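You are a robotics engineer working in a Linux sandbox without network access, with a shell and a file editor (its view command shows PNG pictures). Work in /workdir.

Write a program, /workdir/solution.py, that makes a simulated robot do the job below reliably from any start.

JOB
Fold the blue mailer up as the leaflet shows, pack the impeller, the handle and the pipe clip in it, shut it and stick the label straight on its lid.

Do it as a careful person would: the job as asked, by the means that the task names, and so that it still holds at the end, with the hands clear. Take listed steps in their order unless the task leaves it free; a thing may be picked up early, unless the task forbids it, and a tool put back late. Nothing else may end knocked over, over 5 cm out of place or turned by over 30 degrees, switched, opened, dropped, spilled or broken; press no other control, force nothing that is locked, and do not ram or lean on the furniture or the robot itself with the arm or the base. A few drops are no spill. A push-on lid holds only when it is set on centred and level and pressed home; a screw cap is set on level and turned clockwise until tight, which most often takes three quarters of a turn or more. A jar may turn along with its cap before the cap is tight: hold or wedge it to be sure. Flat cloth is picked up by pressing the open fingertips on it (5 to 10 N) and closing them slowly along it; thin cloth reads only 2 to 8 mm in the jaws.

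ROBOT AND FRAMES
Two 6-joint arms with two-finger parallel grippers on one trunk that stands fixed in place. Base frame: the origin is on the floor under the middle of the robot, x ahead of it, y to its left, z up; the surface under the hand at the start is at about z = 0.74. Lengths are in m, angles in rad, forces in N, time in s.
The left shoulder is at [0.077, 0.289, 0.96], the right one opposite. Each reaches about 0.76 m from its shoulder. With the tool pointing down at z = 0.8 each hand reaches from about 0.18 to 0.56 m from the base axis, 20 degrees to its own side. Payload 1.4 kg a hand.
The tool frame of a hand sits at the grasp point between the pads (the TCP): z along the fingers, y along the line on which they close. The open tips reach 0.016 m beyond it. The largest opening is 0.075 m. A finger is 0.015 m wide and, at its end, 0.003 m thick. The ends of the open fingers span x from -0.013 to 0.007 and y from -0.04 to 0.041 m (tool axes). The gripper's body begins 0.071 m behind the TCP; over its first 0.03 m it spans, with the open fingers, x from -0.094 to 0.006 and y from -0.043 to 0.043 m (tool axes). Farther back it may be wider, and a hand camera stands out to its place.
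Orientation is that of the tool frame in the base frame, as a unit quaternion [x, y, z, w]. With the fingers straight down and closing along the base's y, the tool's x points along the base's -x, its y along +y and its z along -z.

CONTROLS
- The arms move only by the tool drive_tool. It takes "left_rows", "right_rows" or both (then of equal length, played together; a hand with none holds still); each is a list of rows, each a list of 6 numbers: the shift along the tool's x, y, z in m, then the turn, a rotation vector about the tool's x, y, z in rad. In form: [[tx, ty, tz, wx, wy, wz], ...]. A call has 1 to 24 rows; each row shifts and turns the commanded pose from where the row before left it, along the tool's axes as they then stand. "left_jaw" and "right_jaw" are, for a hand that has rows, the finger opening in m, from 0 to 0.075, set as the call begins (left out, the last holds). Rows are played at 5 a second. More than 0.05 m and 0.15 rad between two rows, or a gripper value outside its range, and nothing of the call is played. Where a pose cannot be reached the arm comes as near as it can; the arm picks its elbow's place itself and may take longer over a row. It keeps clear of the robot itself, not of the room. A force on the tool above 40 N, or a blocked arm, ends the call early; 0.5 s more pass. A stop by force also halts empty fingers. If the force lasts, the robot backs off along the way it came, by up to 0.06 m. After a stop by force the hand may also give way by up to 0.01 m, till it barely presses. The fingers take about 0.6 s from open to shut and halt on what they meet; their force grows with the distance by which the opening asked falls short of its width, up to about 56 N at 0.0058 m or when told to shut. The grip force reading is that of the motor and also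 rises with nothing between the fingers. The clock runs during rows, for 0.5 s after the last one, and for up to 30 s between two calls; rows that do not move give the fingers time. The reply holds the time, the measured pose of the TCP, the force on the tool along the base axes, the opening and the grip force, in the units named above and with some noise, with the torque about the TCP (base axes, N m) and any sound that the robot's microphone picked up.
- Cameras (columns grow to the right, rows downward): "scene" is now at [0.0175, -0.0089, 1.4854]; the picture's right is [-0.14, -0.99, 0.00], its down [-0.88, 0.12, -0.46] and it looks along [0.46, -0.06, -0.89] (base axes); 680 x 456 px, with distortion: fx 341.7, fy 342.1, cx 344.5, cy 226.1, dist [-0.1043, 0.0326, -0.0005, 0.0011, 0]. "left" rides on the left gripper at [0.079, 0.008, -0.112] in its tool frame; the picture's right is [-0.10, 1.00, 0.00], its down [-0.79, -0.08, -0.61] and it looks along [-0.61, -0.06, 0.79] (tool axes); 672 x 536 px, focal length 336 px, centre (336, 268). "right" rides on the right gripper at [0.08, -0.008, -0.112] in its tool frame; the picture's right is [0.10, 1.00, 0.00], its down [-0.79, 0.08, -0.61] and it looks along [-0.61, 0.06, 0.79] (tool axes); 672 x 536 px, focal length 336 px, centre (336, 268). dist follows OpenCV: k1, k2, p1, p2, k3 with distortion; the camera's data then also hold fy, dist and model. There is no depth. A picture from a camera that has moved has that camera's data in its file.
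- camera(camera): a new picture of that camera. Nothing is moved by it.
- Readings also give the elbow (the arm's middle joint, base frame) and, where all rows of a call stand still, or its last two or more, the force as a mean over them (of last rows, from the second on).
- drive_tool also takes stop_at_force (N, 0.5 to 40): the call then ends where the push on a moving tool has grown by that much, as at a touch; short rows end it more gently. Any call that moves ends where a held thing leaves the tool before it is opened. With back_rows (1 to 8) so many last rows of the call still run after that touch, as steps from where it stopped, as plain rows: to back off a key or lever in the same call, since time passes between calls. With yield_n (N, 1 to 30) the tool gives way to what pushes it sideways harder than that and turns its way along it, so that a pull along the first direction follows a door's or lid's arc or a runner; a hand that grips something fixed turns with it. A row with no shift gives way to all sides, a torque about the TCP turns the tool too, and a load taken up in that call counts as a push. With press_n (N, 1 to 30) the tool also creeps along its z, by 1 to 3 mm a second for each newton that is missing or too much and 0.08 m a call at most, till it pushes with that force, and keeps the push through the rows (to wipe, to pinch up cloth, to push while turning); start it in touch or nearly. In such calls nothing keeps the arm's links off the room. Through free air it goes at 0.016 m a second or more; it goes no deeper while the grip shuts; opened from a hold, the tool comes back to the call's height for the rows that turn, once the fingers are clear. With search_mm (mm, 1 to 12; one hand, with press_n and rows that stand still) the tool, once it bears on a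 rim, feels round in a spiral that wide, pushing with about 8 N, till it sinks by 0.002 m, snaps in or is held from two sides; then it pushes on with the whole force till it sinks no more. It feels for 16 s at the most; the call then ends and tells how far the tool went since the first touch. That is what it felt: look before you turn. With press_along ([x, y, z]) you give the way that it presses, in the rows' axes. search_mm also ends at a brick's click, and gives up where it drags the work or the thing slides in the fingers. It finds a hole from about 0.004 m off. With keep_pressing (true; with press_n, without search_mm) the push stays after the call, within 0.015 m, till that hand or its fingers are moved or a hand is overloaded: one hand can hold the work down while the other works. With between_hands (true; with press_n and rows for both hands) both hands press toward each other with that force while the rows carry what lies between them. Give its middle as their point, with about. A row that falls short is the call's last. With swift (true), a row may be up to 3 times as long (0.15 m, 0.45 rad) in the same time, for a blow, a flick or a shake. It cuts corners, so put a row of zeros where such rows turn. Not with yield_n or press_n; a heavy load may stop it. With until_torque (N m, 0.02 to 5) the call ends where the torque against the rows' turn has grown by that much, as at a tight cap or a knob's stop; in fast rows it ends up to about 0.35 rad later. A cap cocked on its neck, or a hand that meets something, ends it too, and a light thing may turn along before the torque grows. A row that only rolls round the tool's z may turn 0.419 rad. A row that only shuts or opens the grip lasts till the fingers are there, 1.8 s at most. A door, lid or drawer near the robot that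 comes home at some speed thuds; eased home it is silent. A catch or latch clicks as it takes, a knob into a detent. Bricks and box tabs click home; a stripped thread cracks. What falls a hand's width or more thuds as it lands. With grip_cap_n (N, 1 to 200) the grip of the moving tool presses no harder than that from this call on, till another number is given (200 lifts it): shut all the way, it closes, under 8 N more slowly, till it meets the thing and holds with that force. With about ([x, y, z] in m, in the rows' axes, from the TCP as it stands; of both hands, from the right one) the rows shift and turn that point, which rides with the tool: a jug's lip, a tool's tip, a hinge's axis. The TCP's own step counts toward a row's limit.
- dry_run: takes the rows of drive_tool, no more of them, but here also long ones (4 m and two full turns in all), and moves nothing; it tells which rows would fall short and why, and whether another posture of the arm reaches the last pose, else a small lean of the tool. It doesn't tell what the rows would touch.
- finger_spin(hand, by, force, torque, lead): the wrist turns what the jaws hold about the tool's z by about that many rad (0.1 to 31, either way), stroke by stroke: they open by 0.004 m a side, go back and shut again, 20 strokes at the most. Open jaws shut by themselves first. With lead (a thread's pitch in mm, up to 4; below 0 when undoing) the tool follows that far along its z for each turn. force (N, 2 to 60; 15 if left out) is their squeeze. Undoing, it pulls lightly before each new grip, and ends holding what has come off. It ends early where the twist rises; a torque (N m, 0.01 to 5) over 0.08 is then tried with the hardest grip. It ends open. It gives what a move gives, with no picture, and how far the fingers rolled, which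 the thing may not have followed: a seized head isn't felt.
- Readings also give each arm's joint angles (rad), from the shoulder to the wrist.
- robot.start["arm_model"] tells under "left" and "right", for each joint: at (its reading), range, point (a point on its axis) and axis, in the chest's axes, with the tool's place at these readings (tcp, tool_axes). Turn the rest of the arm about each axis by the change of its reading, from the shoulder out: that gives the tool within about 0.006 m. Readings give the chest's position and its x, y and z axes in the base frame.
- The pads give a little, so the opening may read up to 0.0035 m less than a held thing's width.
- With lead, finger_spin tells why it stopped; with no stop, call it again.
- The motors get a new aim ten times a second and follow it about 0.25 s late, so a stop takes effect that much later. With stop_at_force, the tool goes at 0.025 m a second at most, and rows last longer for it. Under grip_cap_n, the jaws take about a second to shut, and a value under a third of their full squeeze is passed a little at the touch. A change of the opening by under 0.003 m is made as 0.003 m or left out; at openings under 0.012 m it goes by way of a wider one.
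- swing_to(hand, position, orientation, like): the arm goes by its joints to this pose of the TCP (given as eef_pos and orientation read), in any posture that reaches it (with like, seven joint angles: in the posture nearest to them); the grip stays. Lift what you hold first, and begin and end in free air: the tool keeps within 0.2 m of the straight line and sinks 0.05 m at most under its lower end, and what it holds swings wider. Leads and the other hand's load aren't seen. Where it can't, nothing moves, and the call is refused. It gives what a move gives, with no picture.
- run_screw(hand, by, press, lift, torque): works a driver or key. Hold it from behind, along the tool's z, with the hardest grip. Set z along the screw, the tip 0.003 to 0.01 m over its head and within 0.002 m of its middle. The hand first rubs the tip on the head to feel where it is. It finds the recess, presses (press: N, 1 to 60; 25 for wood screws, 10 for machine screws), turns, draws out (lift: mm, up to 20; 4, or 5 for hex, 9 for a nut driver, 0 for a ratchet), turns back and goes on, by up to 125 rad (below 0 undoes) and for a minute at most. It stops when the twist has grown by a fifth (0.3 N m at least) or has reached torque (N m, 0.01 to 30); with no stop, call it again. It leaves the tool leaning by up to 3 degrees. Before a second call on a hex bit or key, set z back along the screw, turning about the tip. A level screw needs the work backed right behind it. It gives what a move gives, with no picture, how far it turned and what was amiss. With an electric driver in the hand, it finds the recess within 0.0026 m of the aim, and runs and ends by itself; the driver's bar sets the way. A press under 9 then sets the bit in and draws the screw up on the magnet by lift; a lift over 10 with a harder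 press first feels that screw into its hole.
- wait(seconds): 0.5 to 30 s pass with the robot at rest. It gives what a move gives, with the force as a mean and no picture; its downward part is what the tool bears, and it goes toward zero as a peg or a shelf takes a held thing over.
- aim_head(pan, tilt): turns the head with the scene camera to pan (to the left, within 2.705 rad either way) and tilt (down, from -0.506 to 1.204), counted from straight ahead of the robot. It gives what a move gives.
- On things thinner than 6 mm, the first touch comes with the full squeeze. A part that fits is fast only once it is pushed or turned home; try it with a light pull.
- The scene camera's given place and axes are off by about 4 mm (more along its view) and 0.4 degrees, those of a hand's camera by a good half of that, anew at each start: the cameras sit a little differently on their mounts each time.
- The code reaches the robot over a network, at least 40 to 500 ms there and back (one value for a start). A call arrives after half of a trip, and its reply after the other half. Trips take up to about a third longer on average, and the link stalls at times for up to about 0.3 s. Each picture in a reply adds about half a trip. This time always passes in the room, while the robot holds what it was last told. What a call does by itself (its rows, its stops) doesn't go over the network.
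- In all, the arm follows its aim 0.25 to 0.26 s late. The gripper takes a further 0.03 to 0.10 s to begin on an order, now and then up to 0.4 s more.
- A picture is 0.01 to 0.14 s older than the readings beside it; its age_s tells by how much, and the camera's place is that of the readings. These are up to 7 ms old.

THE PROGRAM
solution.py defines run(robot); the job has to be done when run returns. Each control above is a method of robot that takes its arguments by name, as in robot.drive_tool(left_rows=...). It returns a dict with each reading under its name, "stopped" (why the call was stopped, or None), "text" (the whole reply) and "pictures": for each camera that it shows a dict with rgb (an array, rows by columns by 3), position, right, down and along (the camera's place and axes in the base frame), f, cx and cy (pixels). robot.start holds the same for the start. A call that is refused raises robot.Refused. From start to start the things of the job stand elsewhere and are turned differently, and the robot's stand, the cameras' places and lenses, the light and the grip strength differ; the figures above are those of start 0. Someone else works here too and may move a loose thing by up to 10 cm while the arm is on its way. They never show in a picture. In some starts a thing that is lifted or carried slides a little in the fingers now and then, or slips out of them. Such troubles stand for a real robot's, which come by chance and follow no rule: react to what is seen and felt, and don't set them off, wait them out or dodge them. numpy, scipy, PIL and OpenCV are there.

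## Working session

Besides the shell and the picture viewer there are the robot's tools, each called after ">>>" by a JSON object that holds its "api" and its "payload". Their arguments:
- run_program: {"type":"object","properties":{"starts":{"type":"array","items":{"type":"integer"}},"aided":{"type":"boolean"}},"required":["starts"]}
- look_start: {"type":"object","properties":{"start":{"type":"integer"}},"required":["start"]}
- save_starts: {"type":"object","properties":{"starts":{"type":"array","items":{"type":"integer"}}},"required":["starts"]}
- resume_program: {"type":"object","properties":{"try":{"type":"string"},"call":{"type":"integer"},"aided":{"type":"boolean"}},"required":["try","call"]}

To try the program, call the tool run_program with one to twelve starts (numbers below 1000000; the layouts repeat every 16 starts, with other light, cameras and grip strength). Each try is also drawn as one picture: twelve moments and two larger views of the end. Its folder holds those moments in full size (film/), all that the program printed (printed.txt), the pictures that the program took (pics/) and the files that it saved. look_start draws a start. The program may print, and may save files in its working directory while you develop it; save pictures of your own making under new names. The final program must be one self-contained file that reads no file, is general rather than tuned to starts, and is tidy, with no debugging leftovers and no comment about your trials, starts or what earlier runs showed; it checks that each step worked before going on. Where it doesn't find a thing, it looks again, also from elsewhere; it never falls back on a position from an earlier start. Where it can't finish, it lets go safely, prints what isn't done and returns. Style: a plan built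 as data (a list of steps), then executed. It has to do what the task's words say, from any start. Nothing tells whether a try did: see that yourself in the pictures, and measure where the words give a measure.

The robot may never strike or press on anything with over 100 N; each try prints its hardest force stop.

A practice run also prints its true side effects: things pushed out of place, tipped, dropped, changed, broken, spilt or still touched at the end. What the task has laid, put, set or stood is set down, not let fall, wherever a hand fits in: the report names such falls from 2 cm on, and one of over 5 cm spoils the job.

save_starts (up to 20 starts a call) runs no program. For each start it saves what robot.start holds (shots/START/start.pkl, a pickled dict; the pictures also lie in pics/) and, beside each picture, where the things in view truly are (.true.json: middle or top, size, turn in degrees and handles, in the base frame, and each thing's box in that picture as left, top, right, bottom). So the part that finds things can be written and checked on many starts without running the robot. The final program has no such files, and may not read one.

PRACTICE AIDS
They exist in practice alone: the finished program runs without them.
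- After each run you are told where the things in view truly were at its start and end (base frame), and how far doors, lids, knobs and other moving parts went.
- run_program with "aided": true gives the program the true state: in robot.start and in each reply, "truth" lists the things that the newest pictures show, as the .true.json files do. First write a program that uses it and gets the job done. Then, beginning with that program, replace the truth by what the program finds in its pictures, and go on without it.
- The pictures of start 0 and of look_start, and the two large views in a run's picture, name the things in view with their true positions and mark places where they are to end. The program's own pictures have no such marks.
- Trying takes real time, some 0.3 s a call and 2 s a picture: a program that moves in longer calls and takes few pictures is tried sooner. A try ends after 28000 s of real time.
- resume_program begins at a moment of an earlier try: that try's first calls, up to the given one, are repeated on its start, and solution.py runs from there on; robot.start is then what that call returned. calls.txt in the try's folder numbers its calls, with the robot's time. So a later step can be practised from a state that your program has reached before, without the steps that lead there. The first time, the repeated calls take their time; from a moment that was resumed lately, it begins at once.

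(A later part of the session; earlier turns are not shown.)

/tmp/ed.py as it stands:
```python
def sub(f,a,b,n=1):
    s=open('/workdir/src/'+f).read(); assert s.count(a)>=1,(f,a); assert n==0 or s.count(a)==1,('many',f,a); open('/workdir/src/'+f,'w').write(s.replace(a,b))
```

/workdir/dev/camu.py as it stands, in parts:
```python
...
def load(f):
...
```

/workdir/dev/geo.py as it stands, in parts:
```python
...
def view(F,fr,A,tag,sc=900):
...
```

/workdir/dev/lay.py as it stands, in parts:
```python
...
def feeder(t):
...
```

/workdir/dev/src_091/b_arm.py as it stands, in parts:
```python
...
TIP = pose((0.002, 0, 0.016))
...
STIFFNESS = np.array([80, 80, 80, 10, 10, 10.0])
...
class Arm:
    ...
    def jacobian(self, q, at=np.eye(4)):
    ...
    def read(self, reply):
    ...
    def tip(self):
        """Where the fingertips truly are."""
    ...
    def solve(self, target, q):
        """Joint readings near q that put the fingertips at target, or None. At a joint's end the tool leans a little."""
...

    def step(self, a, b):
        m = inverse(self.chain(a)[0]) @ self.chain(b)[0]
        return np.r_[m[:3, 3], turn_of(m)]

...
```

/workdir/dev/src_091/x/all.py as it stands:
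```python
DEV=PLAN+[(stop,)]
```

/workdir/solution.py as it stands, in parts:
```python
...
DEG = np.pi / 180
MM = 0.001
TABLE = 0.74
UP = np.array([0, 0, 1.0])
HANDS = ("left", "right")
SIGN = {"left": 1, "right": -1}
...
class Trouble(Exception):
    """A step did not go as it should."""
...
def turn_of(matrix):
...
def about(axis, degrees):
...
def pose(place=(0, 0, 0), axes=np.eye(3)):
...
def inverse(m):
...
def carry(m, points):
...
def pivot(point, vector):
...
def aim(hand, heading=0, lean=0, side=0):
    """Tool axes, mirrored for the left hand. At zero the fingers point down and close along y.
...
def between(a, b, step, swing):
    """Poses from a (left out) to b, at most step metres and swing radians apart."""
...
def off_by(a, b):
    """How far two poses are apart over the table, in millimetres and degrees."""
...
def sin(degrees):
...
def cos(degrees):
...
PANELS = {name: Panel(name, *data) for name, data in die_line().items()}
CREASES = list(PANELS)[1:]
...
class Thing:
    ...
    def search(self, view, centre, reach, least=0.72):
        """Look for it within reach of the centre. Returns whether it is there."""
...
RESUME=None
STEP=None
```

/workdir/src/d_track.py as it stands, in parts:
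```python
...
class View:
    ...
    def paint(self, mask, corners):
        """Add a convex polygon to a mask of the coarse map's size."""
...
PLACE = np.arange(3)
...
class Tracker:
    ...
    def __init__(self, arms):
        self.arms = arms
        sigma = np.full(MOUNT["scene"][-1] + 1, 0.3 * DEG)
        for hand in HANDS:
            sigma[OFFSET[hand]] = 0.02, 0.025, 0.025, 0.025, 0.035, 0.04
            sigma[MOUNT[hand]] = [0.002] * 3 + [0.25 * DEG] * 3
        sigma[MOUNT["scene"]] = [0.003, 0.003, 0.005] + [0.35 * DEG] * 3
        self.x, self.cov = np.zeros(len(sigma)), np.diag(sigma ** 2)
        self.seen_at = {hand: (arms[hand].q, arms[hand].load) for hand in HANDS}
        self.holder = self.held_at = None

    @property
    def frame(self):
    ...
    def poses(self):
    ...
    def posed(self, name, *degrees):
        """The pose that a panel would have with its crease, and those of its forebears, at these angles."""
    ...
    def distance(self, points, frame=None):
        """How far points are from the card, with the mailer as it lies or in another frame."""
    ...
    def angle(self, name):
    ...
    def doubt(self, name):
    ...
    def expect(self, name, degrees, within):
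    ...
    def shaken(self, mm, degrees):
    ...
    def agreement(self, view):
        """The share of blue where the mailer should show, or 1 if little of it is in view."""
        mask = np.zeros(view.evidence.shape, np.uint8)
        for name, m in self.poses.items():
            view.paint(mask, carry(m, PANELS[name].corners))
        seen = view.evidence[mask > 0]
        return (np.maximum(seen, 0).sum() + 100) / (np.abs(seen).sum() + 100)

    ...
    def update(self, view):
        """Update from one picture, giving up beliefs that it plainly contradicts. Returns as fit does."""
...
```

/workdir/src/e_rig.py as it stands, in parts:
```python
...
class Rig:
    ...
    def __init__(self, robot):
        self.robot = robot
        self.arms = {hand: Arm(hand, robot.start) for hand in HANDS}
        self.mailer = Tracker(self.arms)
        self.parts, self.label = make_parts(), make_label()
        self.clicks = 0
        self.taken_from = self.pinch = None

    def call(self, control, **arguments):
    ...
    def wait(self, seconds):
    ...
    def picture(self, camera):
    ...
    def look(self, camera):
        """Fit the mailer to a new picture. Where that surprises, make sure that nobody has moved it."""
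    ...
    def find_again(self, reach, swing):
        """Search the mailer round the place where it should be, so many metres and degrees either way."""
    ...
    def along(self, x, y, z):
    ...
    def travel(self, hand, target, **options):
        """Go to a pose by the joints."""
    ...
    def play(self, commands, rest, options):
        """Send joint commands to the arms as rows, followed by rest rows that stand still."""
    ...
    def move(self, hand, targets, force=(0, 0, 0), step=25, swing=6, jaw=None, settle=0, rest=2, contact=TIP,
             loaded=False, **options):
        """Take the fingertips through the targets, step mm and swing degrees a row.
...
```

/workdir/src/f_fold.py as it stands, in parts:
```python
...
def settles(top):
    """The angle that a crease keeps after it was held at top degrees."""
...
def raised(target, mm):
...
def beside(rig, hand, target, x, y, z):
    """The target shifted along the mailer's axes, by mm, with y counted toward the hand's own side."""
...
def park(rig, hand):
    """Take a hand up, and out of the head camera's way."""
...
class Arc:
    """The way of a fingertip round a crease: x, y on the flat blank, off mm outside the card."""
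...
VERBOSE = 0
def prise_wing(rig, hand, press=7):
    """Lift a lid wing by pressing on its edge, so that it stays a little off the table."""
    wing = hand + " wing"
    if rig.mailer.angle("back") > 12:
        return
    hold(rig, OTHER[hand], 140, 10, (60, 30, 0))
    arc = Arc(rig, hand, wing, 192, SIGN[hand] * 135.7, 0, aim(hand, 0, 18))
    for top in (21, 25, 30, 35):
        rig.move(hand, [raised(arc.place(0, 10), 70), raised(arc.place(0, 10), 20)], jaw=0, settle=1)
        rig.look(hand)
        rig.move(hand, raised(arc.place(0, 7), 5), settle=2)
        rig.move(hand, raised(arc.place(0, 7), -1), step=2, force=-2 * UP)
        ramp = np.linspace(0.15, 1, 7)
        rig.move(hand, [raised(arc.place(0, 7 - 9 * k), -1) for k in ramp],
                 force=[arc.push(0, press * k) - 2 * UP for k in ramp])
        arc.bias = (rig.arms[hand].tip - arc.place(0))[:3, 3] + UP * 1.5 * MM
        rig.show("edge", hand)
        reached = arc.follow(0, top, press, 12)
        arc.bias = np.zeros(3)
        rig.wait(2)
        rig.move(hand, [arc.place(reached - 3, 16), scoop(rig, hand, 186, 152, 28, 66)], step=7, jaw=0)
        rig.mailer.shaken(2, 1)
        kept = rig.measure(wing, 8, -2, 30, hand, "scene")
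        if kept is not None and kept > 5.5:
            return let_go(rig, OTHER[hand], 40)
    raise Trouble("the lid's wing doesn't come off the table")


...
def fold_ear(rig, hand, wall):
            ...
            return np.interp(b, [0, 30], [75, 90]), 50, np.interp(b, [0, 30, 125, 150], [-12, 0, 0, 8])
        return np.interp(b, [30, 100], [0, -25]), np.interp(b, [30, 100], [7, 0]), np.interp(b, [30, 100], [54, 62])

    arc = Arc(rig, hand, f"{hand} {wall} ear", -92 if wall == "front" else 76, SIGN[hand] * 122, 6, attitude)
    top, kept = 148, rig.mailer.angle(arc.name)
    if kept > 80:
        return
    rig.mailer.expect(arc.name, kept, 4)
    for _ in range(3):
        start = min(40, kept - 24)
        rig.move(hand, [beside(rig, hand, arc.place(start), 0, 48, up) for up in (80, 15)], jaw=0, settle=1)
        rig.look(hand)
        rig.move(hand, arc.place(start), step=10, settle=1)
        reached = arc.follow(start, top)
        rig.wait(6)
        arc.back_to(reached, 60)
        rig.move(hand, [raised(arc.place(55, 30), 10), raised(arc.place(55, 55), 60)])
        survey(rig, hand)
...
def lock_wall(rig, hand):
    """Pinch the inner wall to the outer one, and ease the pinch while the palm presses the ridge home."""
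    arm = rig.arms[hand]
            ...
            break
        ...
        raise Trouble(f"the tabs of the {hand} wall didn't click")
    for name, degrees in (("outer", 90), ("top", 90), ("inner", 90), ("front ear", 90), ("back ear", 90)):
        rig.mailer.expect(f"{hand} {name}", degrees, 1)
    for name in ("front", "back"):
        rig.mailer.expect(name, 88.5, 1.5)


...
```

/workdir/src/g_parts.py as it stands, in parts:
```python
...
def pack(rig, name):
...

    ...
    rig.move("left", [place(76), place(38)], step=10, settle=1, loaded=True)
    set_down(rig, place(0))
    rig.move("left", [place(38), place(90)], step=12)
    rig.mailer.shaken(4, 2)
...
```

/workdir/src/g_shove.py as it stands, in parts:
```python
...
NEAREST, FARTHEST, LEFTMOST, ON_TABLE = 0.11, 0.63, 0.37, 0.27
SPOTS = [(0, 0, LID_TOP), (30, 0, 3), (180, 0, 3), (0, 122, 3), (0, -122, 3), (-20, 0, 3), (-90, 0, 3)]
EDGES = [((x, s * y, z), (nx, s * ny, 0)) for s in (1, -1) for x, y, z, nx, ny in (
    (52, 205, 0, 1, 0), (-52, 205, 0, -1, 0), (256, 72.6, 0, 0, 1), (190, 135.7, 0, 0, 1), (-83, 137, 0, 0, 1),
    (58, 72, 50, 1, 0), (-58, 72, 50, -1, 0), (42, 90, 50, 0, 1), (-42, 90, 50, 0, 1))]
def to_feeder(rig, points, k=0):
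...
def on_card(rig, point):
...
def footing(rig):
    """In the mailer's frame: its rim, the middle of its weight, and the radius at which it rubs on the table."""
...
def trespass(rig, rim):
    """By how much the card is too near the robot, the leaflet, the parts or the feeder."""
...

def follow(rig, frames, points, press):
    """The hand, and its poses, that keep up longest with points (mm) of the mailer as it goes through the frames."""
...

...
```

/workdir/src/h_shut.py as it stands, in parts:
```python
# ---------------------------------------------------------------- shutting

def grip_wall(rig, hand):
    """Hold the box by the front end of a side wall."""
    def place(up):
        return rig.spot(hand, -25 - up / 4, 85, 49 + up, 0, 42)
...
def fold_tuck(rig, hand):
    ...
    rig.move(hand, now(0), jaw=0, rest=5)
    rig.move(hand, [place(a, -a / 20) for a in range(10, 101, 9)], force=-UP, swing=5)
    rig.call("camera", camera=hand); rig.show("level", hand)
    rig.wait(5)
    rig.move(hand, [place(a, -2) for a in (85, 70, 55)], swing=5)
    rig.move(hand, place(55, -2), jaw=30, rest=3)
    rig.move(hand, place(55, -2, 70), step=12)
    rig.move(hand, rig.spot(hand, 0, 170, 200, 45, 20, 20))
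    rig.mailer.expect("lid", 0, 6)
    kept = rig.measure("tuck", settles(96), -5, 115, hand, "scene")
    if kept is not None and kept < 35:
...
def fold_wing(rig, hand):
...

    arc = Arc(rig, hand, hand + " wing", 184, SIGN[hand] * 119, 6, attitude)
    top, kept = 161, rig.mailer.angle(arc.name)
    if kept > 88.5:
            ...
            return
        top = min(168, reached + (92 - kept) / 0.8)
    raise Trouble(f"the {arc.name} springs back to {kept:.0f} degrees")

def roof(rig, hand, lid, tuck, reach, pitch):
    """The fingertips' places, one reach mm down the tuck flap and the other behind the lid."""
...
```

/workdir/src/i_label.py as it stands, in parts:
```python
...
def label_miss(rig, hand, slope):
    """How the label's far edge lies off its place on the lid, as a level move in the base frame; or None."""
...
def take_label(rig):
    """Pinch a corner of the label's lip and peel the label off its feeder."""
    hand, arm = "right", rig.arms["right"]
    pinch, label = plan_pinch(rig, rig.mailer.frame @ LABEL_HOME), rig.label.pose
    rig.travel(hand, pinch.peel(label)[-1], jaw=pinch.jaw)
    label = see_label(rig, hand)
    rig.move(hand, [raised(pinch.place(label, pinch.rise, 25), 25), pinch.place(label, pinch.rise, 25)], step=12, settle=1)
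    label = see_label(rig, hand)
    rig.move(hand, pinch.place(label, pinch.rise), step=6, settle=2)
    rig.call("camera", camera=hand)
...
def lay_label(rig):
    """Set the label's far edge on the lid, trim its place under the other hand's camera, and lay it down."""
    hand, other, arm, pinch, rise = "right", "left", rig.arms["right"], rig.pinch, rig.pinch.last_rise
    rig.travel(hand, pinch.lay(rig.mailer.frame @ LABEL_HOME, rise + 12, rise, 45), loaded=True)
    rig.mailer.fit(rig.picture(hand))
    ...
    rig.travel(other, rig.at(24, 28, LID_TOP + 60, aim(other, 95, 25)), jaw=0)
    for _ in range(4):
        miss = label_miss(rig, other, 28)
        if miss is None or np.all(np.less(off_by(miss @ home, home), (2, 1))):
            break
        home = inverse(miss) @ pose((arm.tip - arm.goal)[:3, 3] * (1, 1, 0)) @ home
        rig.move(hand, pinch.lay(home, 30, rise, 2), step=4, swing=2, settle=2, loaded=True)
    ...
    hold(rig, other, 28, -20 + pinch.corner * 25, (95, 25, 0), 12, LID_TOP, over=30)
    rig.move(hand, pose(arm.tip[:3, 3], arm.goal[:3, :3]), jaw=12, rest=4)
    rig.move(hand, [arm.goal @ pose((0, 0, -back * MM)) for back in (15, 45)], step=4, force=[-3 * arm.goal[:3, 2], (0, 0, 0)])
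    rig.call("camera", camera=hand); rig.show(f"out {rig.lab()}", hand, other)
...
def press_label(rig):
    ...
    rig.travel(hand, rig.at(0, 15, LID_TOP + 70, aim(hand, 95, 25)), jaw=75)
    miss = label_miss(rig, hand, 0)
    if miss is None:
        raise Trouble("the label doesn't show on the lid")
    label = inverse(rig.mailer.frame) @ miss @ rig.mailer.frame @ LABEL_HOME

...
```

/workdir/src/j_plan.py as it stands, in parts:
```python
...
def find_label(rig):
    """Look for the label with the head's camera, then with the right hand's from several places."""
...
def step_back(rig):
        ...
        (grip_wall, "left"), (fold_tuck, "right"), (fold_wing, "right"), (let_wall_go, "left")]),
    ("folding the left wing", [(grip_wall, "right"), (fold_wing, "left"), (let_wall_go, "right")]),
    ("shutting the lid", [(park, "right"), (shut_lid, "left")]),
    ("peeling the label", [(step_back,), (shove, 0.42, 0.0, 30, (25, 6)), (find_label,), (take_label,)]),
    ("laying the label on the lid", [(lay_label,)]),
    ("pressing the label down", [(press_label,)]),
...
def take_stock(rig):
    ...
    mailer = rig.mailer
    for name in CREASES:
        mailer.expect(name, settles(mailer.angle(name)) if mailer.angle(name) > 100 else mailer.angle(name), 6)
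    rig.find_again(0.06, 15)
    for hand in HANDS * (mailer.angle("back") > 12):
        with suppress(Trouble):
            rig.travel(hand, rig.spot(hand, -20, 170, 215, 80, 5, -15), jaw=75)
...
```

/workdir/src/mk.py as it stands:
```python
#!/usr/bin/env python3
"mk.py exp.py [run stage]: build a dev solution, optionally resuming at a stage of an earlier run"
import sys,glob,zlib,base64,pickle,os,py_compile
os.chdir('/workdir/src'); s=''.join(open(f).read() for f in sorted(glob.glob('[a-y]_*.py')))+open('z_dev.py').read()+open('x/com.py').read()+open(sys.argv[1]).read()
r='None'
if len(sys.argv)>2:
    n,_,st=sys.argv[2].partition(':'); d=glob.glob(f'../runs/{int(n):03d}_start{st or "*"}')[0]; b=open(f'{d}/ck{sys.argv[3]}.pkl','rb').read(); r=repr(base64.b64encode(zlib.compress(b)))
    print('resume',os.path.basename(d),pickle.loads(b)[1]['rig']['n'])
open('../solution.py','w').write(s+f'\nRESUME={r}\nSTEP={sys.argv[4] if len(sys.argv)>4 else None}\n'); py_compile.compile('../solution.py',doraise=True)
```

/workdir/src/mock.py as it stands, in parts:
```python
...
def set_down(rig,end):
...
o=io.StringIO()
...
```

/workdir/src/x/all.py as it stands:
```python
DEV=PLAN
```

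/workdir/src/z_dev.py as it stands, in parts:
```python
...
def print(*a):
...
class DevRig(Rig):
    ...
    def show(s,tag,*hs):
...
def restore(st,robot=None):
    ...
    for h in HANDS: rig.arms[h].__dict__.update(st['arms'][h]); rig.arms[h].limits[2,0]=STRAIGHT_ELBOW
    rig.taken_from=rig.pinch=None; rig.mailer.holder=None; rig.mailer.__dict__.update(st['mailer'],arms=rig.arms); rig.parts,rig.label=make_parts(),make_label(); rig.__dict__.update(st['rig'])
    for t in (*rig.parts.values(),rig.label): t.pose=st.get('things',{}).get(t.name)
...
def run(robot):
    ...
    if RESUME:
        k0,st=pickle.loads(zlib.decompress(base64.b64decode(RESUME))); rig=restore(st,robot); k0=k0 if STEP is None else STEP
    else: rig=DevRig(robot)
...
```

View /tmp/m.png

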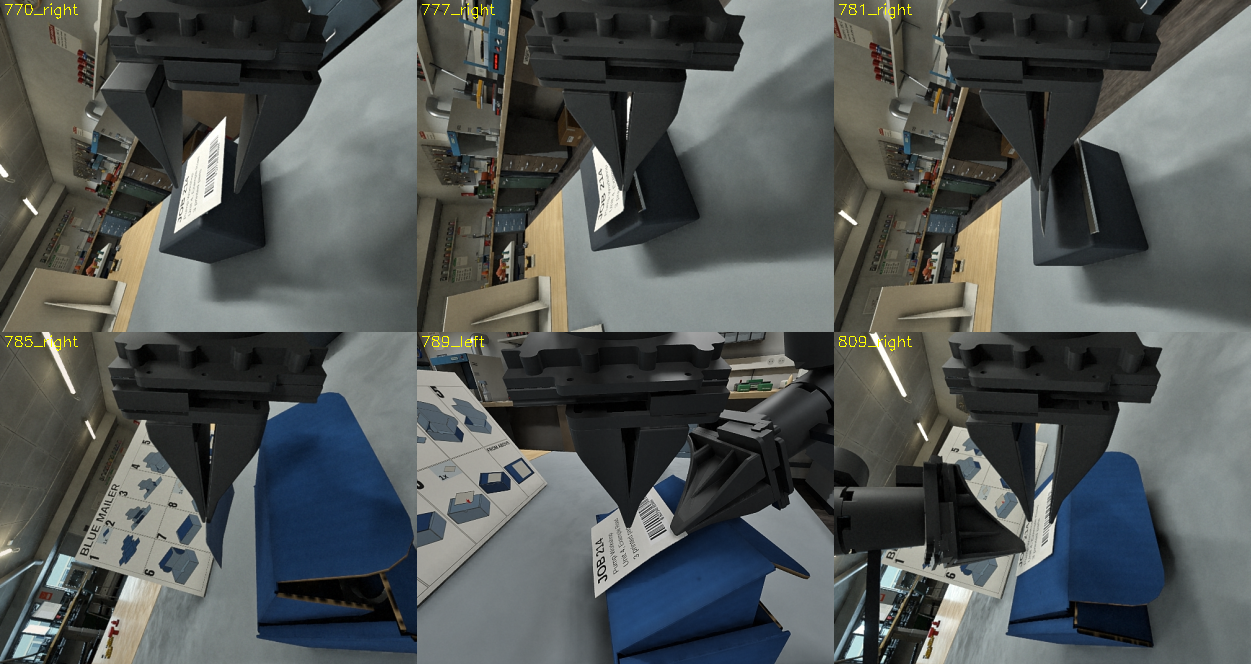

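```bash
cd /workdir/src; cp -r /workdir/src /workdir/dev/src_093; cat > /tmp/e1.py <<'E'
import sys; sys.path.insert(0,'/tmp')
from ed import sub
import re
# --- arm
sub('b_arm.py','''    def step(self, a, b):''','''    def shortfall(self):
        """By how much the fingertips push harder than was allowed for, reckoned from their miss."""
        jac = self.jacobian(self.q, TIP)[1][:3]
        return np.linalg.solve(jac @ (jac / STIFFNESS).T, jac @ (self.wanted - self.q))

    def step(self, a, b):''')
# --- tracker
sub('d_track.py','''        self.holder = self.held_at = None
''','''        self.holder = self.held_at = None
        self.laden = set()
''')
sub('d_track.py','''        """The share of blue where the mailer should show, or 1 if little of it is in view."""
        mask = np.zeros(view.evidence.shape, np.uint8)
        for name, m in self.poses.items():
            view.paint(mask, carry(m, PANELS[name].corners))
        seen = view.evidence[mask > 0]''','''        """The share of blue where the mailer should show bare, or 1 if little of it is in view."""
        masks = np.zeros((2, *view.evidence.shape), np.uint8)
        for name, m in self.poses.items():
            view.paint(masks[int(name in self.laden)], carry(m, PANELS[name].corners))
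        seen = view.evidence[masks[0] > masks[1]]''')
sub('g_parts.py','''    set_down(rig, place(0))
''','''    rig.mailer.laden.add("base")
    set_down(rig, place(0))
''')
# --- shove
s=open('/workdir/src/g_shove.py').read()
i=s.index('def follow(rig'); s=s[:i]+'''def room_along(rig, hand, path, frames, press):
    """The arm's least room up to each pose of a path that it follows while the mailer goes through the frames."""
    return rig.room(hand, [raised(path[0], 90), *path], 0, partial(to_feeder, rig), wide_of_robot,
                    lambda balls, k: rig.mailer.distance(balls, frames[max(0, k - 1)]) + 0.004 * (press < 5))[1:]


def follow(rig, frames, points, press):
    """The hand, and its poses, that keep up longest with points (mm) of the mailer as it goes through the frames."""
    best = (0, 0, None, [])
    for lean, heading, hand in product((15, 0, 30), (0, 30, -30, 60, 90, -60), HANDS):
        path = [pose(carry(frame, np.multiply(point, MM)), aim(hand, heading, lean)) for frame, point in zip(frames, points)]
        room = room_along(rig, hand, path, frames, press)
        n = int((room > 0.002).sum())
        if n and (n, room[n - 1]) > best[:2]:
            best = (n, room[n - 1], hand, path[:n])
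            if n == len(frames) and room[-1] > 0.008:
                break
    return best[2:]


def way_to(rig, goal):
    """The mailer's frames from where it lies to the goal, passing left of the feeder."""
    start, rim = rig.mailer.frame, footing(rig)[0]
    frames, gap = [start, *between(start, goal, 0.025, 0.1)], min(0.015, to_feeder(rig, carry(start, rim)).min() - MM)
    for frame in frames:
        while to_feeder(rig, carry(frame, rim)).min() < gap:
            frame[1, 3] += 0.005
    return frames


def plan_haul(rig, goal):
    """A drag to the goal with each hand on an inner wall: each hand's path, the press, the mailer's frames. Or None."""
    frames, paths = way_to(rig, goal), {}
    for hand, lean, heading in product(HANDS, (5, 15, -5), (0, -30, 30)):
        spot = (30, SIGN[hand] * 200, 3)
        path = [pose(carry(frame, np.multiply(spot, MM)), aim(hand, heading, lean, 8)) for frame in frames]
        if hand not in paths and on_card(rig, spot) and path[0][0, 3] > ON_TABLE and room_along(rig, hand, path, frames, 8)[-1] > 0.004:
            paths[hand] = path
    return (paths, 8, frames) if len(paths) == 2 and off_by(frames[0], goal)[1] < 35 else None


def plan_push(rig, goal):
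    """A push at an edge that turns the mailer toward the goal's heading. As plan_haul."""
    frame, (rim, middle, radius) = rig.mailer.frame, footing(rig)
    wanted = turn_of(goal @ inverse(frame))[2]
    angles = np.linspace(0, wanted, 2 + int(abs(wanted) / 0.1))[:11]
    options, best = [], (0, None)

    def cost(place, angle):
        return abs(wanted - angle) / DEG + 40 * np.linalg.norm(carry(place, middle) - carry(goal, middle))

    for point, out in EDGES:
        lever = np.cross(out, np.multiply(point, MM) - middle)[2]
        if lever * wanted > 0 and on_card(rig, point):
            hub = middle + np.cross(out, UP) * radius ** 2 / lever
            frames = [frame @ pivot(hub, UP * angle) for angle in angles]
            faults = [trespass(rig, carry(place, rim)) + max(0, ON_TABLE - carry(place, np.multiply(point, MM))[0]) * 9
                      for place in frames]
            gains = [cost(frame, 0) - cost(*pair) for pair in zip(frames, angles)] - 1000 * np.maximum.accumulate(faults)
            options.append((gains.max(), point, out, frames[:gains.argmax() + 1], gains))
    for most, point, out, frames, gains in sorted(options, key=lambda option: -option[0]):
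        if most > best[0]:
            press, gaps = (0, (26, 8)) if point[2] else (3, (17, 5))
            frames = [frame, *frames]
            hand, path = follow(rig, frames, [point + np.multiply(out, gaps[k > 0]) for k in range(len(frames))], press)
            if len(path) > 2 and gains[len(path) - 2] > best[0]:
                best = gains[len(path) - 2], ({hand: path}, press, frames[:len(path)])
    return best[1]


def plan_drag(rig, goal):
    """A drag with one hand pressed on the card that takes its middle to the goal's. As plan_haul."""
    start, middle = rig.mailer.frame, footing(rig)[1]
    frames, best = way_to(rig, pose(carry(goal, middle) - carry(start, middle)) @ start), (1, None)
    for spot in SPOTS:
        if on_card(rig, spot) and carry(start, np.multiply(spot, MM))[0] > ON_TABLE and best[0] < len(frames):
            hand, path = follow(rig, frames, [spot] * len(frames), 9)
            if len(path) > best[0]:
                best = len(path), ({hand: path}, 9, frames[:len(path)])
    return best[1]


def slide(rig, paths, press):
    """Take the pressing fingertips along their paths together, pushing as hard as their lag asks for."""
    arms, last = {hand: rig.arms[hand] for hand in paths}, min(map(len, paths.values())) - 1
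    ways = {hand: (path[1] - path[0])[:3, 3] for hand, path in paths.items()}
    pushes = {hand: press * (0.4 * way / np.linalg.norm(way) - UP) for hand, way in ways.items()}
    for k in np.minimum(range(1, last + 5), last):
        commands = {}
        for hand, arm in arms.items():
            target = pose((*paths[hand][k][:2, 3], (arm.tip if press else arm.goal)[2, 3]), paths[hand][k][:3, :3])
            way = between(arm.goal, target, 0.008, 0.1)
            commands[hand] = arm.commands(way, [pushes[hand]] * len(way))
        rig.play(commands, 2, {})
        for hand, arm in arms.items():
            pushes[hand][:2] = np.clip(pushes[hand] + 0.6 * arm.shortfall(), -9, 9)[:2]
        if VERBOSE: rig.show(f"    {k} "+" ".join(f"{(a.tip-a.goal)[:3,3]*1e3} {pushes[h]} {a.shortfall()[2]:.1f}" for h,a in arms.items()))
        if k == last and all(np.linalg.norm((arm.tip - arm.goal)[:2, 3]) < 4 * MM for arm in arms.values()):
            break


def stroke(rig, paths, press, frames):
    """Come down where the paths begin and follow them, pressing down; then see where the mailer has got to."""
    for hand, path in paths.items():
        rig.show(f"stroke {hand} {press} {carry(inverse(frames[0]),path[0][:3,3])*1e3} {path[0][:3,2]*10} to {frames[-1][:2,3]*1e3} {turn_of(frames[-1])[2]/DEG:.0f}")
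        rig.travel(hand, raised(path[0], 90), jaw=0)
        rig.look(hand)
        paths[hand] = path = [rig.mailer.frame @ inverse(frames[0]) @ place for place in path]
        rig.move(hand, raised(path[0], 9), step=15, settle=1)
        rig.move(hand, [path[0]] * 2, step=3, force=np.outer((min(press, 4), press), -UP))
    slide(rig, paths, press)
    rig.show("  end "+" ".join(f"{(rig.arms[h].tip-rig.arms[h].goal)[:3,3]*1e3}" for h in paths))
    rig.mailer.x[PLACE] = *frames[-1][:2, 3], turn_of(frames[-1])[2]
    for hand, path in paths.items():
        here, way = pose(rig.arms[hand].tip[:3, 3], path[-1][:3, :3]), (path[-1] - path[-2])[:3, 3]
        rig.move(hand, [here, pose(0.012 * UP - 0.008 * way / np.linalg.norm(way) * (press < 5)) @ here], step=4,
                 force=[-press / 4 * UP, (0, 0, 0)])
    for hand in paths:
        park(rig, hand)
    rig.find_again(0.03, 12)
    rig.show("shoved")


def shove(rig, x, y, yaw, within=(12, 3)):
    """Slide the mailer to a place on the table, to within so many mm and degrees."""
    goal = pose((x, y, TABLE), about("z", yaw))
    for _ in range(14):
        middle = pose(footing(rig)[1])
        away, turned = np.greater(off_by(rig.mailer.frame @ middle, goal @ middle), within)
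        chosen = ((away or turned) and plan_haul(rig, goal)) or (turned and plan_push(rig, goal)) or (away and plan_drag(rig, goal))
        if not chosen:
            break
        stroke(rig, *chosen)
    if np.any(np.greater(off_by(rig.mailer.frame, goal), np.multiply(within, 2))):
        raise Trouble("the mailer doesn't slide to its place")
'''
open('/workdir/src/g_shove.py','w').write(s)
# --- shut
sub('h_shut.py','''    arc = Arc(rig, hand, hand + " wing", 184, SIGN[hand] * 119, 6, attitude)
    top, kept = 161,''','''    arc = Arc(rig, hand, hand + " wing", 171, SIGN[hand] * 125, 6, attitude)
    top, kept = 156,''')
sub('h_shut.py','''        top = min(168, reached + (92 - kept) / 0.8)''','''        top = min(168, reached + (91.5 - kept) / 0.7) if kept > 60 else top''')
sub('h_shut.py','''    for _ in range(3):
        start = min(60, kept - 18)''','''    for _ in range(4):
        start = min(60, kept - 18)''')
sub('h_shut.py','range(10, 101, 9)','range(11, 111, 9)')
sub('h_shut.py','''for a in (85, 70, 55)], swing=5)
    rig.move(hand, place(55, -2), jaw=30, rest=3)
    rig.move(hand, place(55, -2, 70), step=12)''','''for a in (92, 76, 60)], swing=5)
    rig.move(hand, place(60, -2), jaw=30, rest=3)
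    rig.move(hand, place(60, -2, 70), step=12)''')
sub('h_shut.py','settles(96)','settles(104)')
s=open('/workdir/src/h_shut.py').read()
i=s.index('def roof(rig'); s=s[:i]+'''def roof(rig, lid, tuck):
    """The fingertips' places on the tuck flap and on the lid, with these two creases at these angles."""
    return (carry(rig.mailer.posed("tuck", tuck, lid), np.array([278, 0, -1.5]) * MM),
            carry(rig.mailer.posed("lid", lid), np.array([186, 0, -1.5]) * MM))


def is_shut(rig):
    return rig.mailer.angle("lid") > 85


def shut_lid(rig, hand):
    """With a finger on the lid and one on the tuck flap, fold the flap under and lead it in behind the front wall."""
    arm, shift = rig.arms[hand], np.zeros(3)

    def place(tip, pitch, beside):
        return pose(tip + rig.along(cos(pitch), 0, sin(pitch)) * beside * MM,
                    rig.mailer.frame[:3, :3] @ aim(hand, 90, 8, -pitch))

    def astride_roof(lid, tuck, jaw=None):
        near, far = roof(rig, lid, tuck)
        span = np.linalg.norm(far - near)
        jaw = jaw or span / MM
        return place(near, max(-24, np.arcsin((far - near)[2] / span) / DEG), jaw / 2), jaw

    def lead(target, jaw, force):
        rig.move(hand, pose(shift) @ target, step=5, swing=4, jaw=jaw, force=-force * UP)
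        shift[:] = np.clip(shift + 0.5 * (target - arm.tip)[:3, 3], -0.012, 0.012)

    def see(lid, tuck):
        rig.mailer.shaken(6, 2)
        rig.mailer.expect("lid", lid, 5)
        rig.mailer.expect("tuck", tuck, 7)
        rig.mailer.update(rig.picture(hand))
        rig.show(f"roof {lid} {tuck} seen {rig.mailer.angle('lid'):.0f} {rig.mailer.angle('tuck'):.0f}+-{rig.mailer.doubt('tuck'):.1f} {shift*1e3}", hand)
        return rig.mailer.angle("tuck")

    def start():
        return astride_roof(rig.mailer.angle("lid"), rig.mailer.angle("tuck"), 72)[0]

    if is_shut(rig):
        return
    rig.move(hand, [beside(rig, hand, start(), 0, 60, 50), raised(start(), 35)], jaw=72, settle=1)
    rig.look(hand)
    rig.move(hand, raised(start(), 8), settle=2)
    low = max(18, rig.mailer.angle("lid"))
    for lid, tuck in np.linspace((rig.mailer.angle("lid"), rig.mailer.angle("tuck")), (low, 100), 5)[1:]:
        lead(*astride_roof(lid, tuck, 72), tuck / 40)
        rig.call("camera", camera=hand); rig.show(f"lead {lid:.0f} {tuck:.0f} {shift*1e3}", hand)
    for tuck in (104, 114, 125):
        lead(*astride_roof(low, tuck), 2.5)
        rig.call("camera", camera=hand); rig.show(f"close {tuck} {shift*1e3}", hand)
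    way = [(lid, *astride_roof(lid, 125)) for lid in (27, 36, 44, 51, 58, 64) if lid > low]
    down = [(place(roof(rig, lid, 90)[1], pitch, -jaw / 2), jaw) for lid, pitch, jaw in
            ((68, 18, 46), (73, 8, 60), (80, 5, 74), (87, 5, 74), (94, 5, 74), (94, 5, 74))]
    jaw = way[0][2]
    for lid, target, _ in way:
        lead(target, jaw, 2)
        if lid < 50 and see(lid, 125) < 118:
            jaw -= 5
    for target, jaw in down:
        lead(target, jaw, 3.5)
        rig.call("camera", camera=hand); rig.show(f"down {shift*1e3}", hand)
    rig.wait(8)
    rig.move(hand, [raised(arm.tip, 20), raised(arm.tip, 90)], step=8)
    see(89, 90)
    park(rig, hand)
    rig.find_again(0.02, 8)
    rig.show(f"shut {rig.mailer.angle('lid'):.0f} {rig.mailer.angle('tuck'):.0f}")
    if not is_shut(rig):
        raise Trouble("the lid doesn't stay shut")
'''
open('/workdir/src/h_shut.py','w').write(s)
# --- label
sub('i_label.py','''    hand, arm = "right", rig.arms["right"]
    pinch, label = plan''','''    hand, arm = "right", rig.arms["right"]
    if rig.pinch or "lid" in rig.mailer.laden:
        return
    step_back(rig)
    shove(rig, 0.42, 0.0, 30, (25, 6))
    find_label(rig)
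    pinch, label = plan''')
sub('i_label.py','''    hand, other, arm, pinch, rise = "right", "left", rig.arms["right"], rig.pinch, rig.pinch.last_rise
''','''    hand, other, arm, pinch = "right", "left", rig.arms["right"], rig.pinch
    if not pinch:
        return
    rise = pinch.last_rise
''')
sub('i_label.py','''        if miss is None or np.all(np.less(off_by(miss @ home, home), (2, 1))):
            break
''','''        if miss is None and rig.label.search(rig.picture("scene"), rig.label.pose[:2, 3], 0.1):
            rig.pinch = None
            raise Trouble("the label has stayed on its feeder")
        if miss is None or np.all(np.less(off_by(miss @ home, home), (2, 1))):
            break
''')
sub('i_label.py','''    rig.move(hand, pose(arm.tip[:3, 3], arm.goal[:3, :3]), jaw=12, rest=4)
''','''    rig.pinch = None
    rig.mailer.laden.add("lid")
    rig.move(hand, pose(arm.tip[:3, 3], arm.goal[:3, :3]), jaw=12, rest=4)
''')
sub('i_label.py','''    label_miss(rig, hand, 0)
    park(rig, hand)''','''    miss = label_miss(rig, hand, 0)
    park(rig, hand)
    if miss is None or np.any(np.greater(off_by(miss @ rig.mailer.frame, rig.mailer.frame), (15, 5))):
        raise Trouble("the label doesn't lie straight on the lid")''')
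# --- plan
sub('j_plan.py','''    ("peeling the label", [(step_back,), (shove, 0.42, 0.0, 30, (25, 6)), (find_label,), (take_label,)]),
    ("laying the label on the lid", [(lay_label,)]),''','''    ("laying the label on the lid", [(take_label,), (lay_label,)]),''')
sub('j_plan.py','''    for name in CREASES:
        mailer.expect(name, settles(mailer.angle(name)) if mailer.angle(name) > 100 else mailer.angle(name), 6)
    rig.find_again(0.06, 15)
    for hand in HANDS * (mailer.angle("back") > 12):''','''    for name in CREASES:
        if name not in rig.locked:
            mailer.expect(name, settles(mailer.angle(name)) if mailer.angle(name) > 100 else mailer.angle(name), 6)
    rig.find_again(0.06, 15)
    for hand in HANDS if mailer.angle("back") > 12 else ():''')
sub('e_rig.py','''        self.clicks = 0
''','''        self.clicks, self.locked = 0, set()
''')
sub('f_fold.py','''    for name, degrees in (("outer", 90), ("top", 90), ("inner", 90), ("front ear", 90), ("back ear", 90)):
        rig.mailer.expect(f"{hand} {name}", degrees, 1)
    for name in ("front", "back"):
        rig.mailer.expect(name, 88.5, 1.5)
''','''    for name in ("front", "back", *(f"{hand} {name}" for name in ("outer", "top", "inner", "front ear", "back ear"))):
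        rig.mailer.expect(name, 89.5, 1)
        rig.locked.add(name)
''')
sub('f_fold.py','kept > 5.5','kept > 4.8')
# --- harness: several resumes in one build
sub('z_dev.py','''        k0,st=pickle.loads(zlib.decompress(base64.b64decode(RESUME))); rig=restore(st,robot); k0=k0 if STEP is None else STEP''',
'''        opts=[(*pickle.loads(zlib.decompress(base64.b64decode(b))),k) for b,k in RESUME]
        k0,st,k=min(opts,key=lambda o:abs(o[1]['rig']['t']-robot.start['t'])); rig=restore(st,robot); k0=k0 if k is None else k''')
sub('z_dev.py','''rig.taken_from=rig.pinch=None; rig.mailer.holder=None;''','''rig.taken_from=rig.pinch=None; rig.mailer.holder=None; rig.mailer.laden={'base'} if st['rig'].get('stage',0)>34 else set(); rig.locked={n for n in CREASES if n not in('lid','tuck','left wing','right wing')} if st['rig'].get('stage',0)>28 else set();''')
open('/workdir/src/mk.py','w').write('''#!/usr/bin/env python3
"mk.py exp.py [run:start:call[:step] ...]: build a dev solution, optionally resuming at stages of earlier runs"
import sys,glob,zlib,base64,pickle,os,py_compile
os.chdir('/workdir/src'); s=''.join(open(f).read() for f in sorted(glob.glob('[a-y]_*.py')))+open('z_dev.py').read()+open('x/com.py').read()+open(sys.argv[1]).read()
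r=[]
for a in sys.argv[2:]:
    n,st,call,*k=a.split(':'); d=f'../runs/{int(n):03d}_start{st}'; b=open(f'{d}/ck{call}.pkl','rb').read(); r.append((base64.b64encode(zlib.compress(b)),int(k[0]) if k else None))
    print('resume',os.path.basename(d),pickle.loads(b)[1]['rig']['n'],'step',pickle.loads(b)[0])
open('../solution.py','w').write(s+f'\\nRESUME={r!r}\\n'); py_compile.compile('../solution.py',doraise=True)
''')
E
python3 /tmp/e1.py && ./mk.py x/all.py && (time ALL=1 python3 mock.py 11) 2>&1 | cut -c1-260
```

```text
== 4 step_back @37 l:bent -3@37-37(230,404,160)
== 5 lay_out @41 r:bent -2@49-49(254,-85,160) l:cross -20@55-55(30,200,3) r:cross -20@59-59(30,-200,3)
stroke right 3 [256.  -89.6   0. ] [ 2.6  0.  -9.7] to [256.8  53.1] -0 #41 
stroke left 8 [ 30. 200.   3.] [ 0.1 -1.6 -9.9] to [325.   23.4] 0 #52 
stroke right 8 [  30. -200.    3.] [ 0.1  1.6 -9.9] to [325.   23.4] 0 #56 
== 7 lift_back left @90 l:cross -20@97-99(186,105,36) l:left wing -3@99-99(186,78,42)
== 8 raise_back left @106 l:cross -20@109-138(247,58,69) r:cross -20@121-121(20,-148,3) l:tuck 2@126-126(-61,58,166)
== 9 flatten_wing left @144 l:lid -4@147-147(65,68,135) l:tuck -4@147-147(65,68,135) l:left wing -3@147-147(65,68,135) l:cross -20@147-147(65,68,135)
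== 11 move_on @156 l:cross -20@159-159(30,200,3) r:cross -20@163-163(30,-200,3)
stroke left 8 [ 30. 200.   3.] [ 0.9 -1.4 -9.9] to [420.  75.] 0 #156 
stroke right 8 [  30. -200.    3.] [ 0.9  1.4 -9.9] to [420.  75.] 0 #160 
== 12 raise_front right @176 l:tuck -3@179-184(85,10,162) l:cross -20@179-184(74,10,165) l:lid -1@179-184(161,10,117) l:Ltuck -26@179-184(161,10,117) r:Ltuck -4@190-190(-49,-45,37) r:cross -20@193-193(-51,-45,37) r:front -4@193-193(-56,-45,37)
== 13 hold_front right @196 r:cross -20@199-201(-77,-25,34) r:front -4@200-201(-60,-25,39)
== 14 right_back left @204 l:cross -20@207-210(133,58,188)
== 15 fold_ear left back @213 l:left back ear -4@216-227(30,61,23) l:cross -20@216-227(73,119,20)
== 16 fold_ear left front @231 l:cross -20@235-245(-63,122,37) l:left front ear -3@245-245(-31,61,39)
== 18 curl_wall left 137 18 @249 r:front -4@251-255(-60,-25,39) r:cross -20@251-255(-60,-25,39)
== 19 wipe_wall left @260 l:left front ear -1@266-272(10,75,37) l:cross -20@268-268(15,76,31) l:left back ear 0@270-272(23,76,19)
== 20 lock_wall left @274 l:left front ear -0@274-279(23,76,13) l:left back ear -3@274-279(23,76,13) l:cross -20@274-276(23,76,19)
== 21 hold_wall left @280 l:left outer -1@280-281(23,76,26) l:left top -0@280-281(23,76,26) l:left inner 1@280-281(23,76,26)
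== 23 make_way @286 l:left outer -3@286-287(21,86,26) l:left top -2@286-287(21,86,26) l:left inner -4@286-287(21,86,26) l:left front ear -1@286-286(18,105,26)
== 24 fold_ear right back @289 r:right back ear -4@292-303(72,-119,21) r:cross -20@292-303(72,-119,21) r:tuck -1@305-305(-10,-109,124)
== 25 fold_ear right front @307 r:cross -20@311-321(-63,-122,37) r:right front ear -4@321-321(-26,-68,39)
== 26 curl_wall right 90 15 @325 l:left outer -4@327-331(23,82,28) l:left top -4@327-331(23,80,28) l:left inner -4@327-331(23,77,27) l:left front ear -1@328-330(23,82,28) l:cross -20@328-330(23,77,27) l:left back ear -3@328-330(23,83,29)
== 27 wipe_wall right @336 r:cross -20@342-344(6,-75,43) r:right front ear -1@342-348(10,-75,37) r:right back ear 0@346-348(23,-76,19)
== 28 lock_wall right @350 r:right front ear -1@350-355(23,-76,13) r:right back ear -3@350-355(23,-76,13) r:cross -20@350-355(23,-76,19)
== 29 let_wall_go right @356 r:right outer 2@356-357(23,-76,21) r:right top 2@356-357(23,-76,21)
== 31 carry_box left 0.41 0.06 @359 l:left outer -1@359-360(24,67,26) l:left top -1@359-360(24,67,26) l:left inner -2@359-360(24,67,26) l:left front ear -2@359-359(24,67,26) l:right outer 1@359-359(33,-64,28) l:right top -1@359-359(33,-64,28) l:right inner -2@
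== 32 let_wall_go left @362 l:left outer 2@362-363(23,76,26) l:left top 2@362-363(23,76,26)
== 34 pack impeller @370 l:cross -20@383-383(-14,-30,8)
== 36 pack pipe clip @405 l:cross -20@418-420(-13,36,6)
== 37 grip_wall left @424 l:left outer -3@427-428(-25,85,49) l:left top 1@427-428(-25,85,49) l:left inner -2@427-428(-25,85,49) l:cross -20@427-428(-25,85,49)
== 38 fold_tuck right @430 r:tuck 1@433-434(56,-48,215) r:cross -20@433-434(56,-48,215) r:bent -14@434-438(34,-48,170)
== 39 fold_wing right @443 r:cross -20@446-457(65,-125,116) r:right wing -4@453-457(19,-49,116) r:lid -4@454-455(32,-37,116)
== 41 grip_wall right @464 r:right outer -3@467-468(-25,-85,49) r:right top 1@467-468(-25,-85,49) r:right inner -2@467-468(-25,-85,49) r:cross -20@467-468(-25,-85,49)
== 42 fold_wing left @470 l:cross -20@473-483(57,125,116) l:left wing -4@480-483(18,50,116) l:lid -3@480-481(31,38,116)
EXC 45 @491 the left hand can't reach [0.456, 0.129, 0.976] ['shut_lid', 'move', 'move']
EXC 45 @506 the left hand can't reach [0.44, 0.165, 0.99] ['shut_lid', 'move', 'move']
EXC 45 @518 the left hand can't reach [0.44, 0.165, 0.99] ['shut_lid', 'move', 'move']
EXC 45 @530 the left hand can't reach [0.44, 0.165, 0.99] ['shut_lid', 'move', 'move']

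real	1m11.425s
user	0m49.884s
sys	0m1.170s
```

```bash
cd /tmp; cat > /tmp/t2.py <<'E'
import sys,pickle,numpy as np
sys.path.insert(0,'/workdir'); import solution as S
from solution import *
k,st=pickle.load(open('/workdir/runs/093_start13/ck640.pkl','rb')); rig=S.restore(st)
np.set_printoptions(precision=2)
print(rig.arms['left'].limits)
for bx,by,yaw in ((0.41,0.06,0),(0.36,0.06,0),(0.41,0.06,30),(0.41,0.0,30),(0.41,0.06,-30)):
  rig.mailer.x[:3]=bx,by,yaw*DEG
  for hand in HANDS:
    for lean in (8,25):
      o=[]
      for X,z in ((40,215),(30,185),(15,150),(-15,95)):
        ok=[p for p in range(-36,48,3) if rig.room(hand,[pose(carry(rig.mailer.frame,np.array([X,0,z])*MM),rig.mailer.frame[:3,:3]@aim(hand,90,lean,-p*1))],60)[-1]>0.002]
        o.append((min(ok),max(ok)) if ok else None)
      print(bx,by,yaw,hand,lean,o)
E
python3 /tmp/t2.py
```

```text
(no output)
```

```bash
cd /tmp; cat log.txt
```

```text
[[-2.58  3.02]
 [-1.54  2.06]
 [ 0.3   3.05]
 [-1.54  1.54]
 [ 0.03  3.11]
 [-2.06  2.06]]
0.41 0.06 0 left 8 [(3, 45), (0, 45), (-9, 45), (-21, 45)]
0.41 0.06 0 left 25 [(-6, 45), (-12, 45), (-18, 45), (-30, 45)]
0.41 0.06 0 right 8 [None, None, None, (45, 45)]
0.41 0.06 0 right 25 [None, None, None, (-21, 45)]
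0.36 0.06 0 left 8 [(-3, 45), (-9, 45), (-15, 45), (-27, 45)]
0.36 0.06 0 left 25 [(-12, 45), (-18, 45), (-27, 45), (-36, 45)]
0.36 0.06 0 right 8 [None, None, (39, 45), (27, 45)]
0.36 0.06 0 right 25 [None, None, (36, 45), (-24, 45)]
0.41 0.06 30 left 8 [(0, 45), (-9, 45), (-18, 45), (-33, 45)]
0.41 0.06 30 left 25 [(-27, 45), (-36, 45), (-36, 45), (-36, 45)]
0.41 0.06 30 right 8 [None, None, (45, 45), (39, 45)]
0.41 0.06 30 right 25 [None, None, (36, 45), (-6, 45)]
0.41 0.0 30 left 8 [(12, 45), (3, 45), (-9, 45), (-27, 45)]
0.41 0.0 30 left 25 [(-24, 45), (-36, 45), (-36, 45), (-36, 45)]
0.41 0.0 30 right 8 [(39, 45), (30, 45), (0, 45), (-9, 45)]
0.41 0.0 30 right 25 [(9, 45), (3, 45), (0, 45), (-12, 45)]
0.41 0.06 -30 left 8 [(6, 45), (0, 45), (-6, 45), (-15, 45)]
0.41 0.06 -30 left 25 [(6, 45), (0, 45), (-6, 45), (-15, 45)]
0.41 0.06 -30 right 8 [None, None, None, None]
0.41 0.06 -30 right 25 [(-12, -9), (-27, -9), (-36, -9), (-36, 45)]
```

```bash
cd /workdir/src; cat > /tmp/e2.py <<'E'
import sys; sys.path.insert(0,'/tmp')
from ed import sub
sub('h_shut.py','range(11, 111, 9)','range(10, 101, 9)')
sub('h_shut.py','''for a in (92, 76, 60)], swing=5)
    rig.move(hand, place(60, -2), jaw=30, rest=3)
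    rig.move(hand, place(60, -2, 70), step=12)''','''for a in (85, 70, 55)], swing=5)
    rig.move(hand, place(55, -2), jaw=30, rest=3)
    rig.move(hand, place(55, -2, 70), step=12)''')
sub('h_shut.py','settles(104)','settles(96)')
sub('h_shut.py','aim(hand, 90, 8, -pitch)','aim(hand, 90, 25, -pitch)')
sub('j_plan.py','''    ("folding the left wing", [(grip_wall, "right"), (fold_wing, "left"), (let_wall_go, "right")]),''',
'''    ("folding the left wing", [
        (grip_wall, "right"), (fold_wing, "left"), (park, "left"), (carry_box, "right", *SHUTTING_PLACE), (let_wall_go, "right")]),''')
sub('h_shut.py','''# ---------------------------------------------------------------- shutting
''','''# ---------------------------------------------------------------- shutting

SHUTTING_PLACE = 0.41, 0.02, 30

''')
sub('i_label.py','shove(rig, 0.42, 0.0, 30, (25, 6))','shove(rig, *SHUTTING_PLACE, (35, 10))')
E
python3 /tmp/e2.py && ./mk.py x/all.py && (ALL=1 python3 mock.py 11) 2>&1 | cut -c1-260 | tail -16; python3 mock.py 9 | cut -c1-200
```

```text
== 27 wipe_wall right @336 r:cross -20@342-344(6,-75,43) r:right front ear -1@342-348(10,-75,37) r:right back ear 0@346-348(23,-76,19)
== 28 lock_wall right @350 r:right front ear -1@350-355(23,-76,13) r:right back ear -3@350-355(23,-76,13) r:cross -20@350-355(23,-76,19)
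== 29 let_wall_go right @356 r:right outer 2@356-357(23,-76,21) r:right top 2@356-357(23,-76,21)
== 31 carry_box left 0.41 0.06 @359 l:left outer -1@359-360(24,67,26) l:left top -1@359-360(24,67,26) l:left inner -2@359-360(24,67,26) l:left front ear -2@359-359(24,67,26) l:right outer 1@359-359(33,-64,28) l:right top -1@359-359(33,-64,28) l:right inner -2@
== 32 let_wall_go left @362 l:left outer 2@362-363(23,76,26) l:left top 2@362-363(23,76,26)
== 34 pack impeller @370 l:cross -20@383-383(-14,-30,8)
== 36 pack pipe clip @405 l:cross -20@418-420(-13,36,6)
== 37 grip_wall left @424 l:left outer -3@427-428(-25,85,49) l:left top 1@427-428(-25,85,49) l:left inner -2@427-428(-25,85,49) l:cross -20@427-428(-25,85,49)
== 38 fold_tuck right @430 r:tuck 1@433-433(56,-48,215) r:cross -20@433-434(56,-48,215) r:bent -7@434-434(32,-48,176)
== 39 fold_wing right @442 r:cross -20@445-456(65,-125,116) r:right wing -4@452-456(19,-49,116) r:lid -4@453-454(32,-37,116)
== 41 grip_wall right @463 r:right outer -3@466-467(-25,-85,49) r:right top 1@466-467(-25,-85,49) r:right inner -2@466-467(-25,-85,49) r:cross -20@466-467(-25,-85,49)
== 42 fold_wing left @469 l:cross -20@472-482(57,125,116) l:left wing -4@479-482(18,50,116) l:lid -3@479-480(31,38,116)
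== 44 carry_box right 0.41 0.02 30 @487 r:right outer -3@487-488(-25,-85,49) r:right top 1@487-488(-25,-85,49) r:cross -20@487-488(-19,-90,49) r:right wing -1@487-487(-8,-100,50) r:right inner -2@488-488(-25,-85,49)
== 47 shut_lid left @494 l:bent -2@494-494(58,0,228) l:cross -20@497-533(48,0,190) l:tuck -3@499-533(28,-0,165) l:lid -4@503-533(-21,-0,87)
== 49 lay_label @557 l:carm 8@567-567(28,5,70) r:carm 8@568-569(-18,25,95)
== 50 press_label @578 l:cross -20@583-607(33,3,71)
== 4 step_back @37 l:bent -3@37-37(183,384,160)
== 5 lay_out @41 r:feeder 4@47-50(30,-200,3)
stroke left 8 [ 30. 200.   3.] [ 0.9 -1.4 -9.9] to [325.   88.1] 0 #41 
stroke right 8 [  30. -200.    3.] [ 0.1  1.6 -9.9] to [325.   88.1] 0 #45 
== 9 flatten_wing left @132 l:bent -2@138-138(55,188,165)
== 11 move_on @144 r:feeder 7@151-154(85,-200,3)
stroke left 8 [ 30. 200.   3.] [ 0.9 -1.4 -9.9] to [420.   88.1] 0 #144 
stroke right 8 [  30. -200.    3.] [ 0.9  1.4 -9.9] to [420.   88.1] 0 #148 
== 26 curl_wall right 90 15 @312 r:feeder 9@312-316(-0,-250,50)
== 32 let_wall_go left @349 l:arm 12@351-351(4,76,81)
== 38 fold_tuck right @417 r:bent -7@421-421(32,-48,176)
== 47 shut_lid left @481 l:bent -2@481-481(58,0,228)
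```

```bash
cd /workdir/src; python3 - <<'E'
import sys; sys.path.insert(0,'/tmp')
from ed import sub
sub('g_shove.py','        if VERBOSE: rig.show(f"    {k} "','        rig.show(f"    {k} "')
E
./mk.py x/all.py; cat > /workdir/src/lg.sh <<'E'
#!/bin/bash
# lg.sh run start from to : part of a log, without the slide's rows
sed -n "/^== ${3:-0} /,/^== ${4:-999} /p" /workdir/runs/$(printf %03d $1)_start$2/log.txt | grep -v '^    [0-9]' | cut -c1-${W:-190}
E
chmod +x lg.sh
```

```text
(no output)
```

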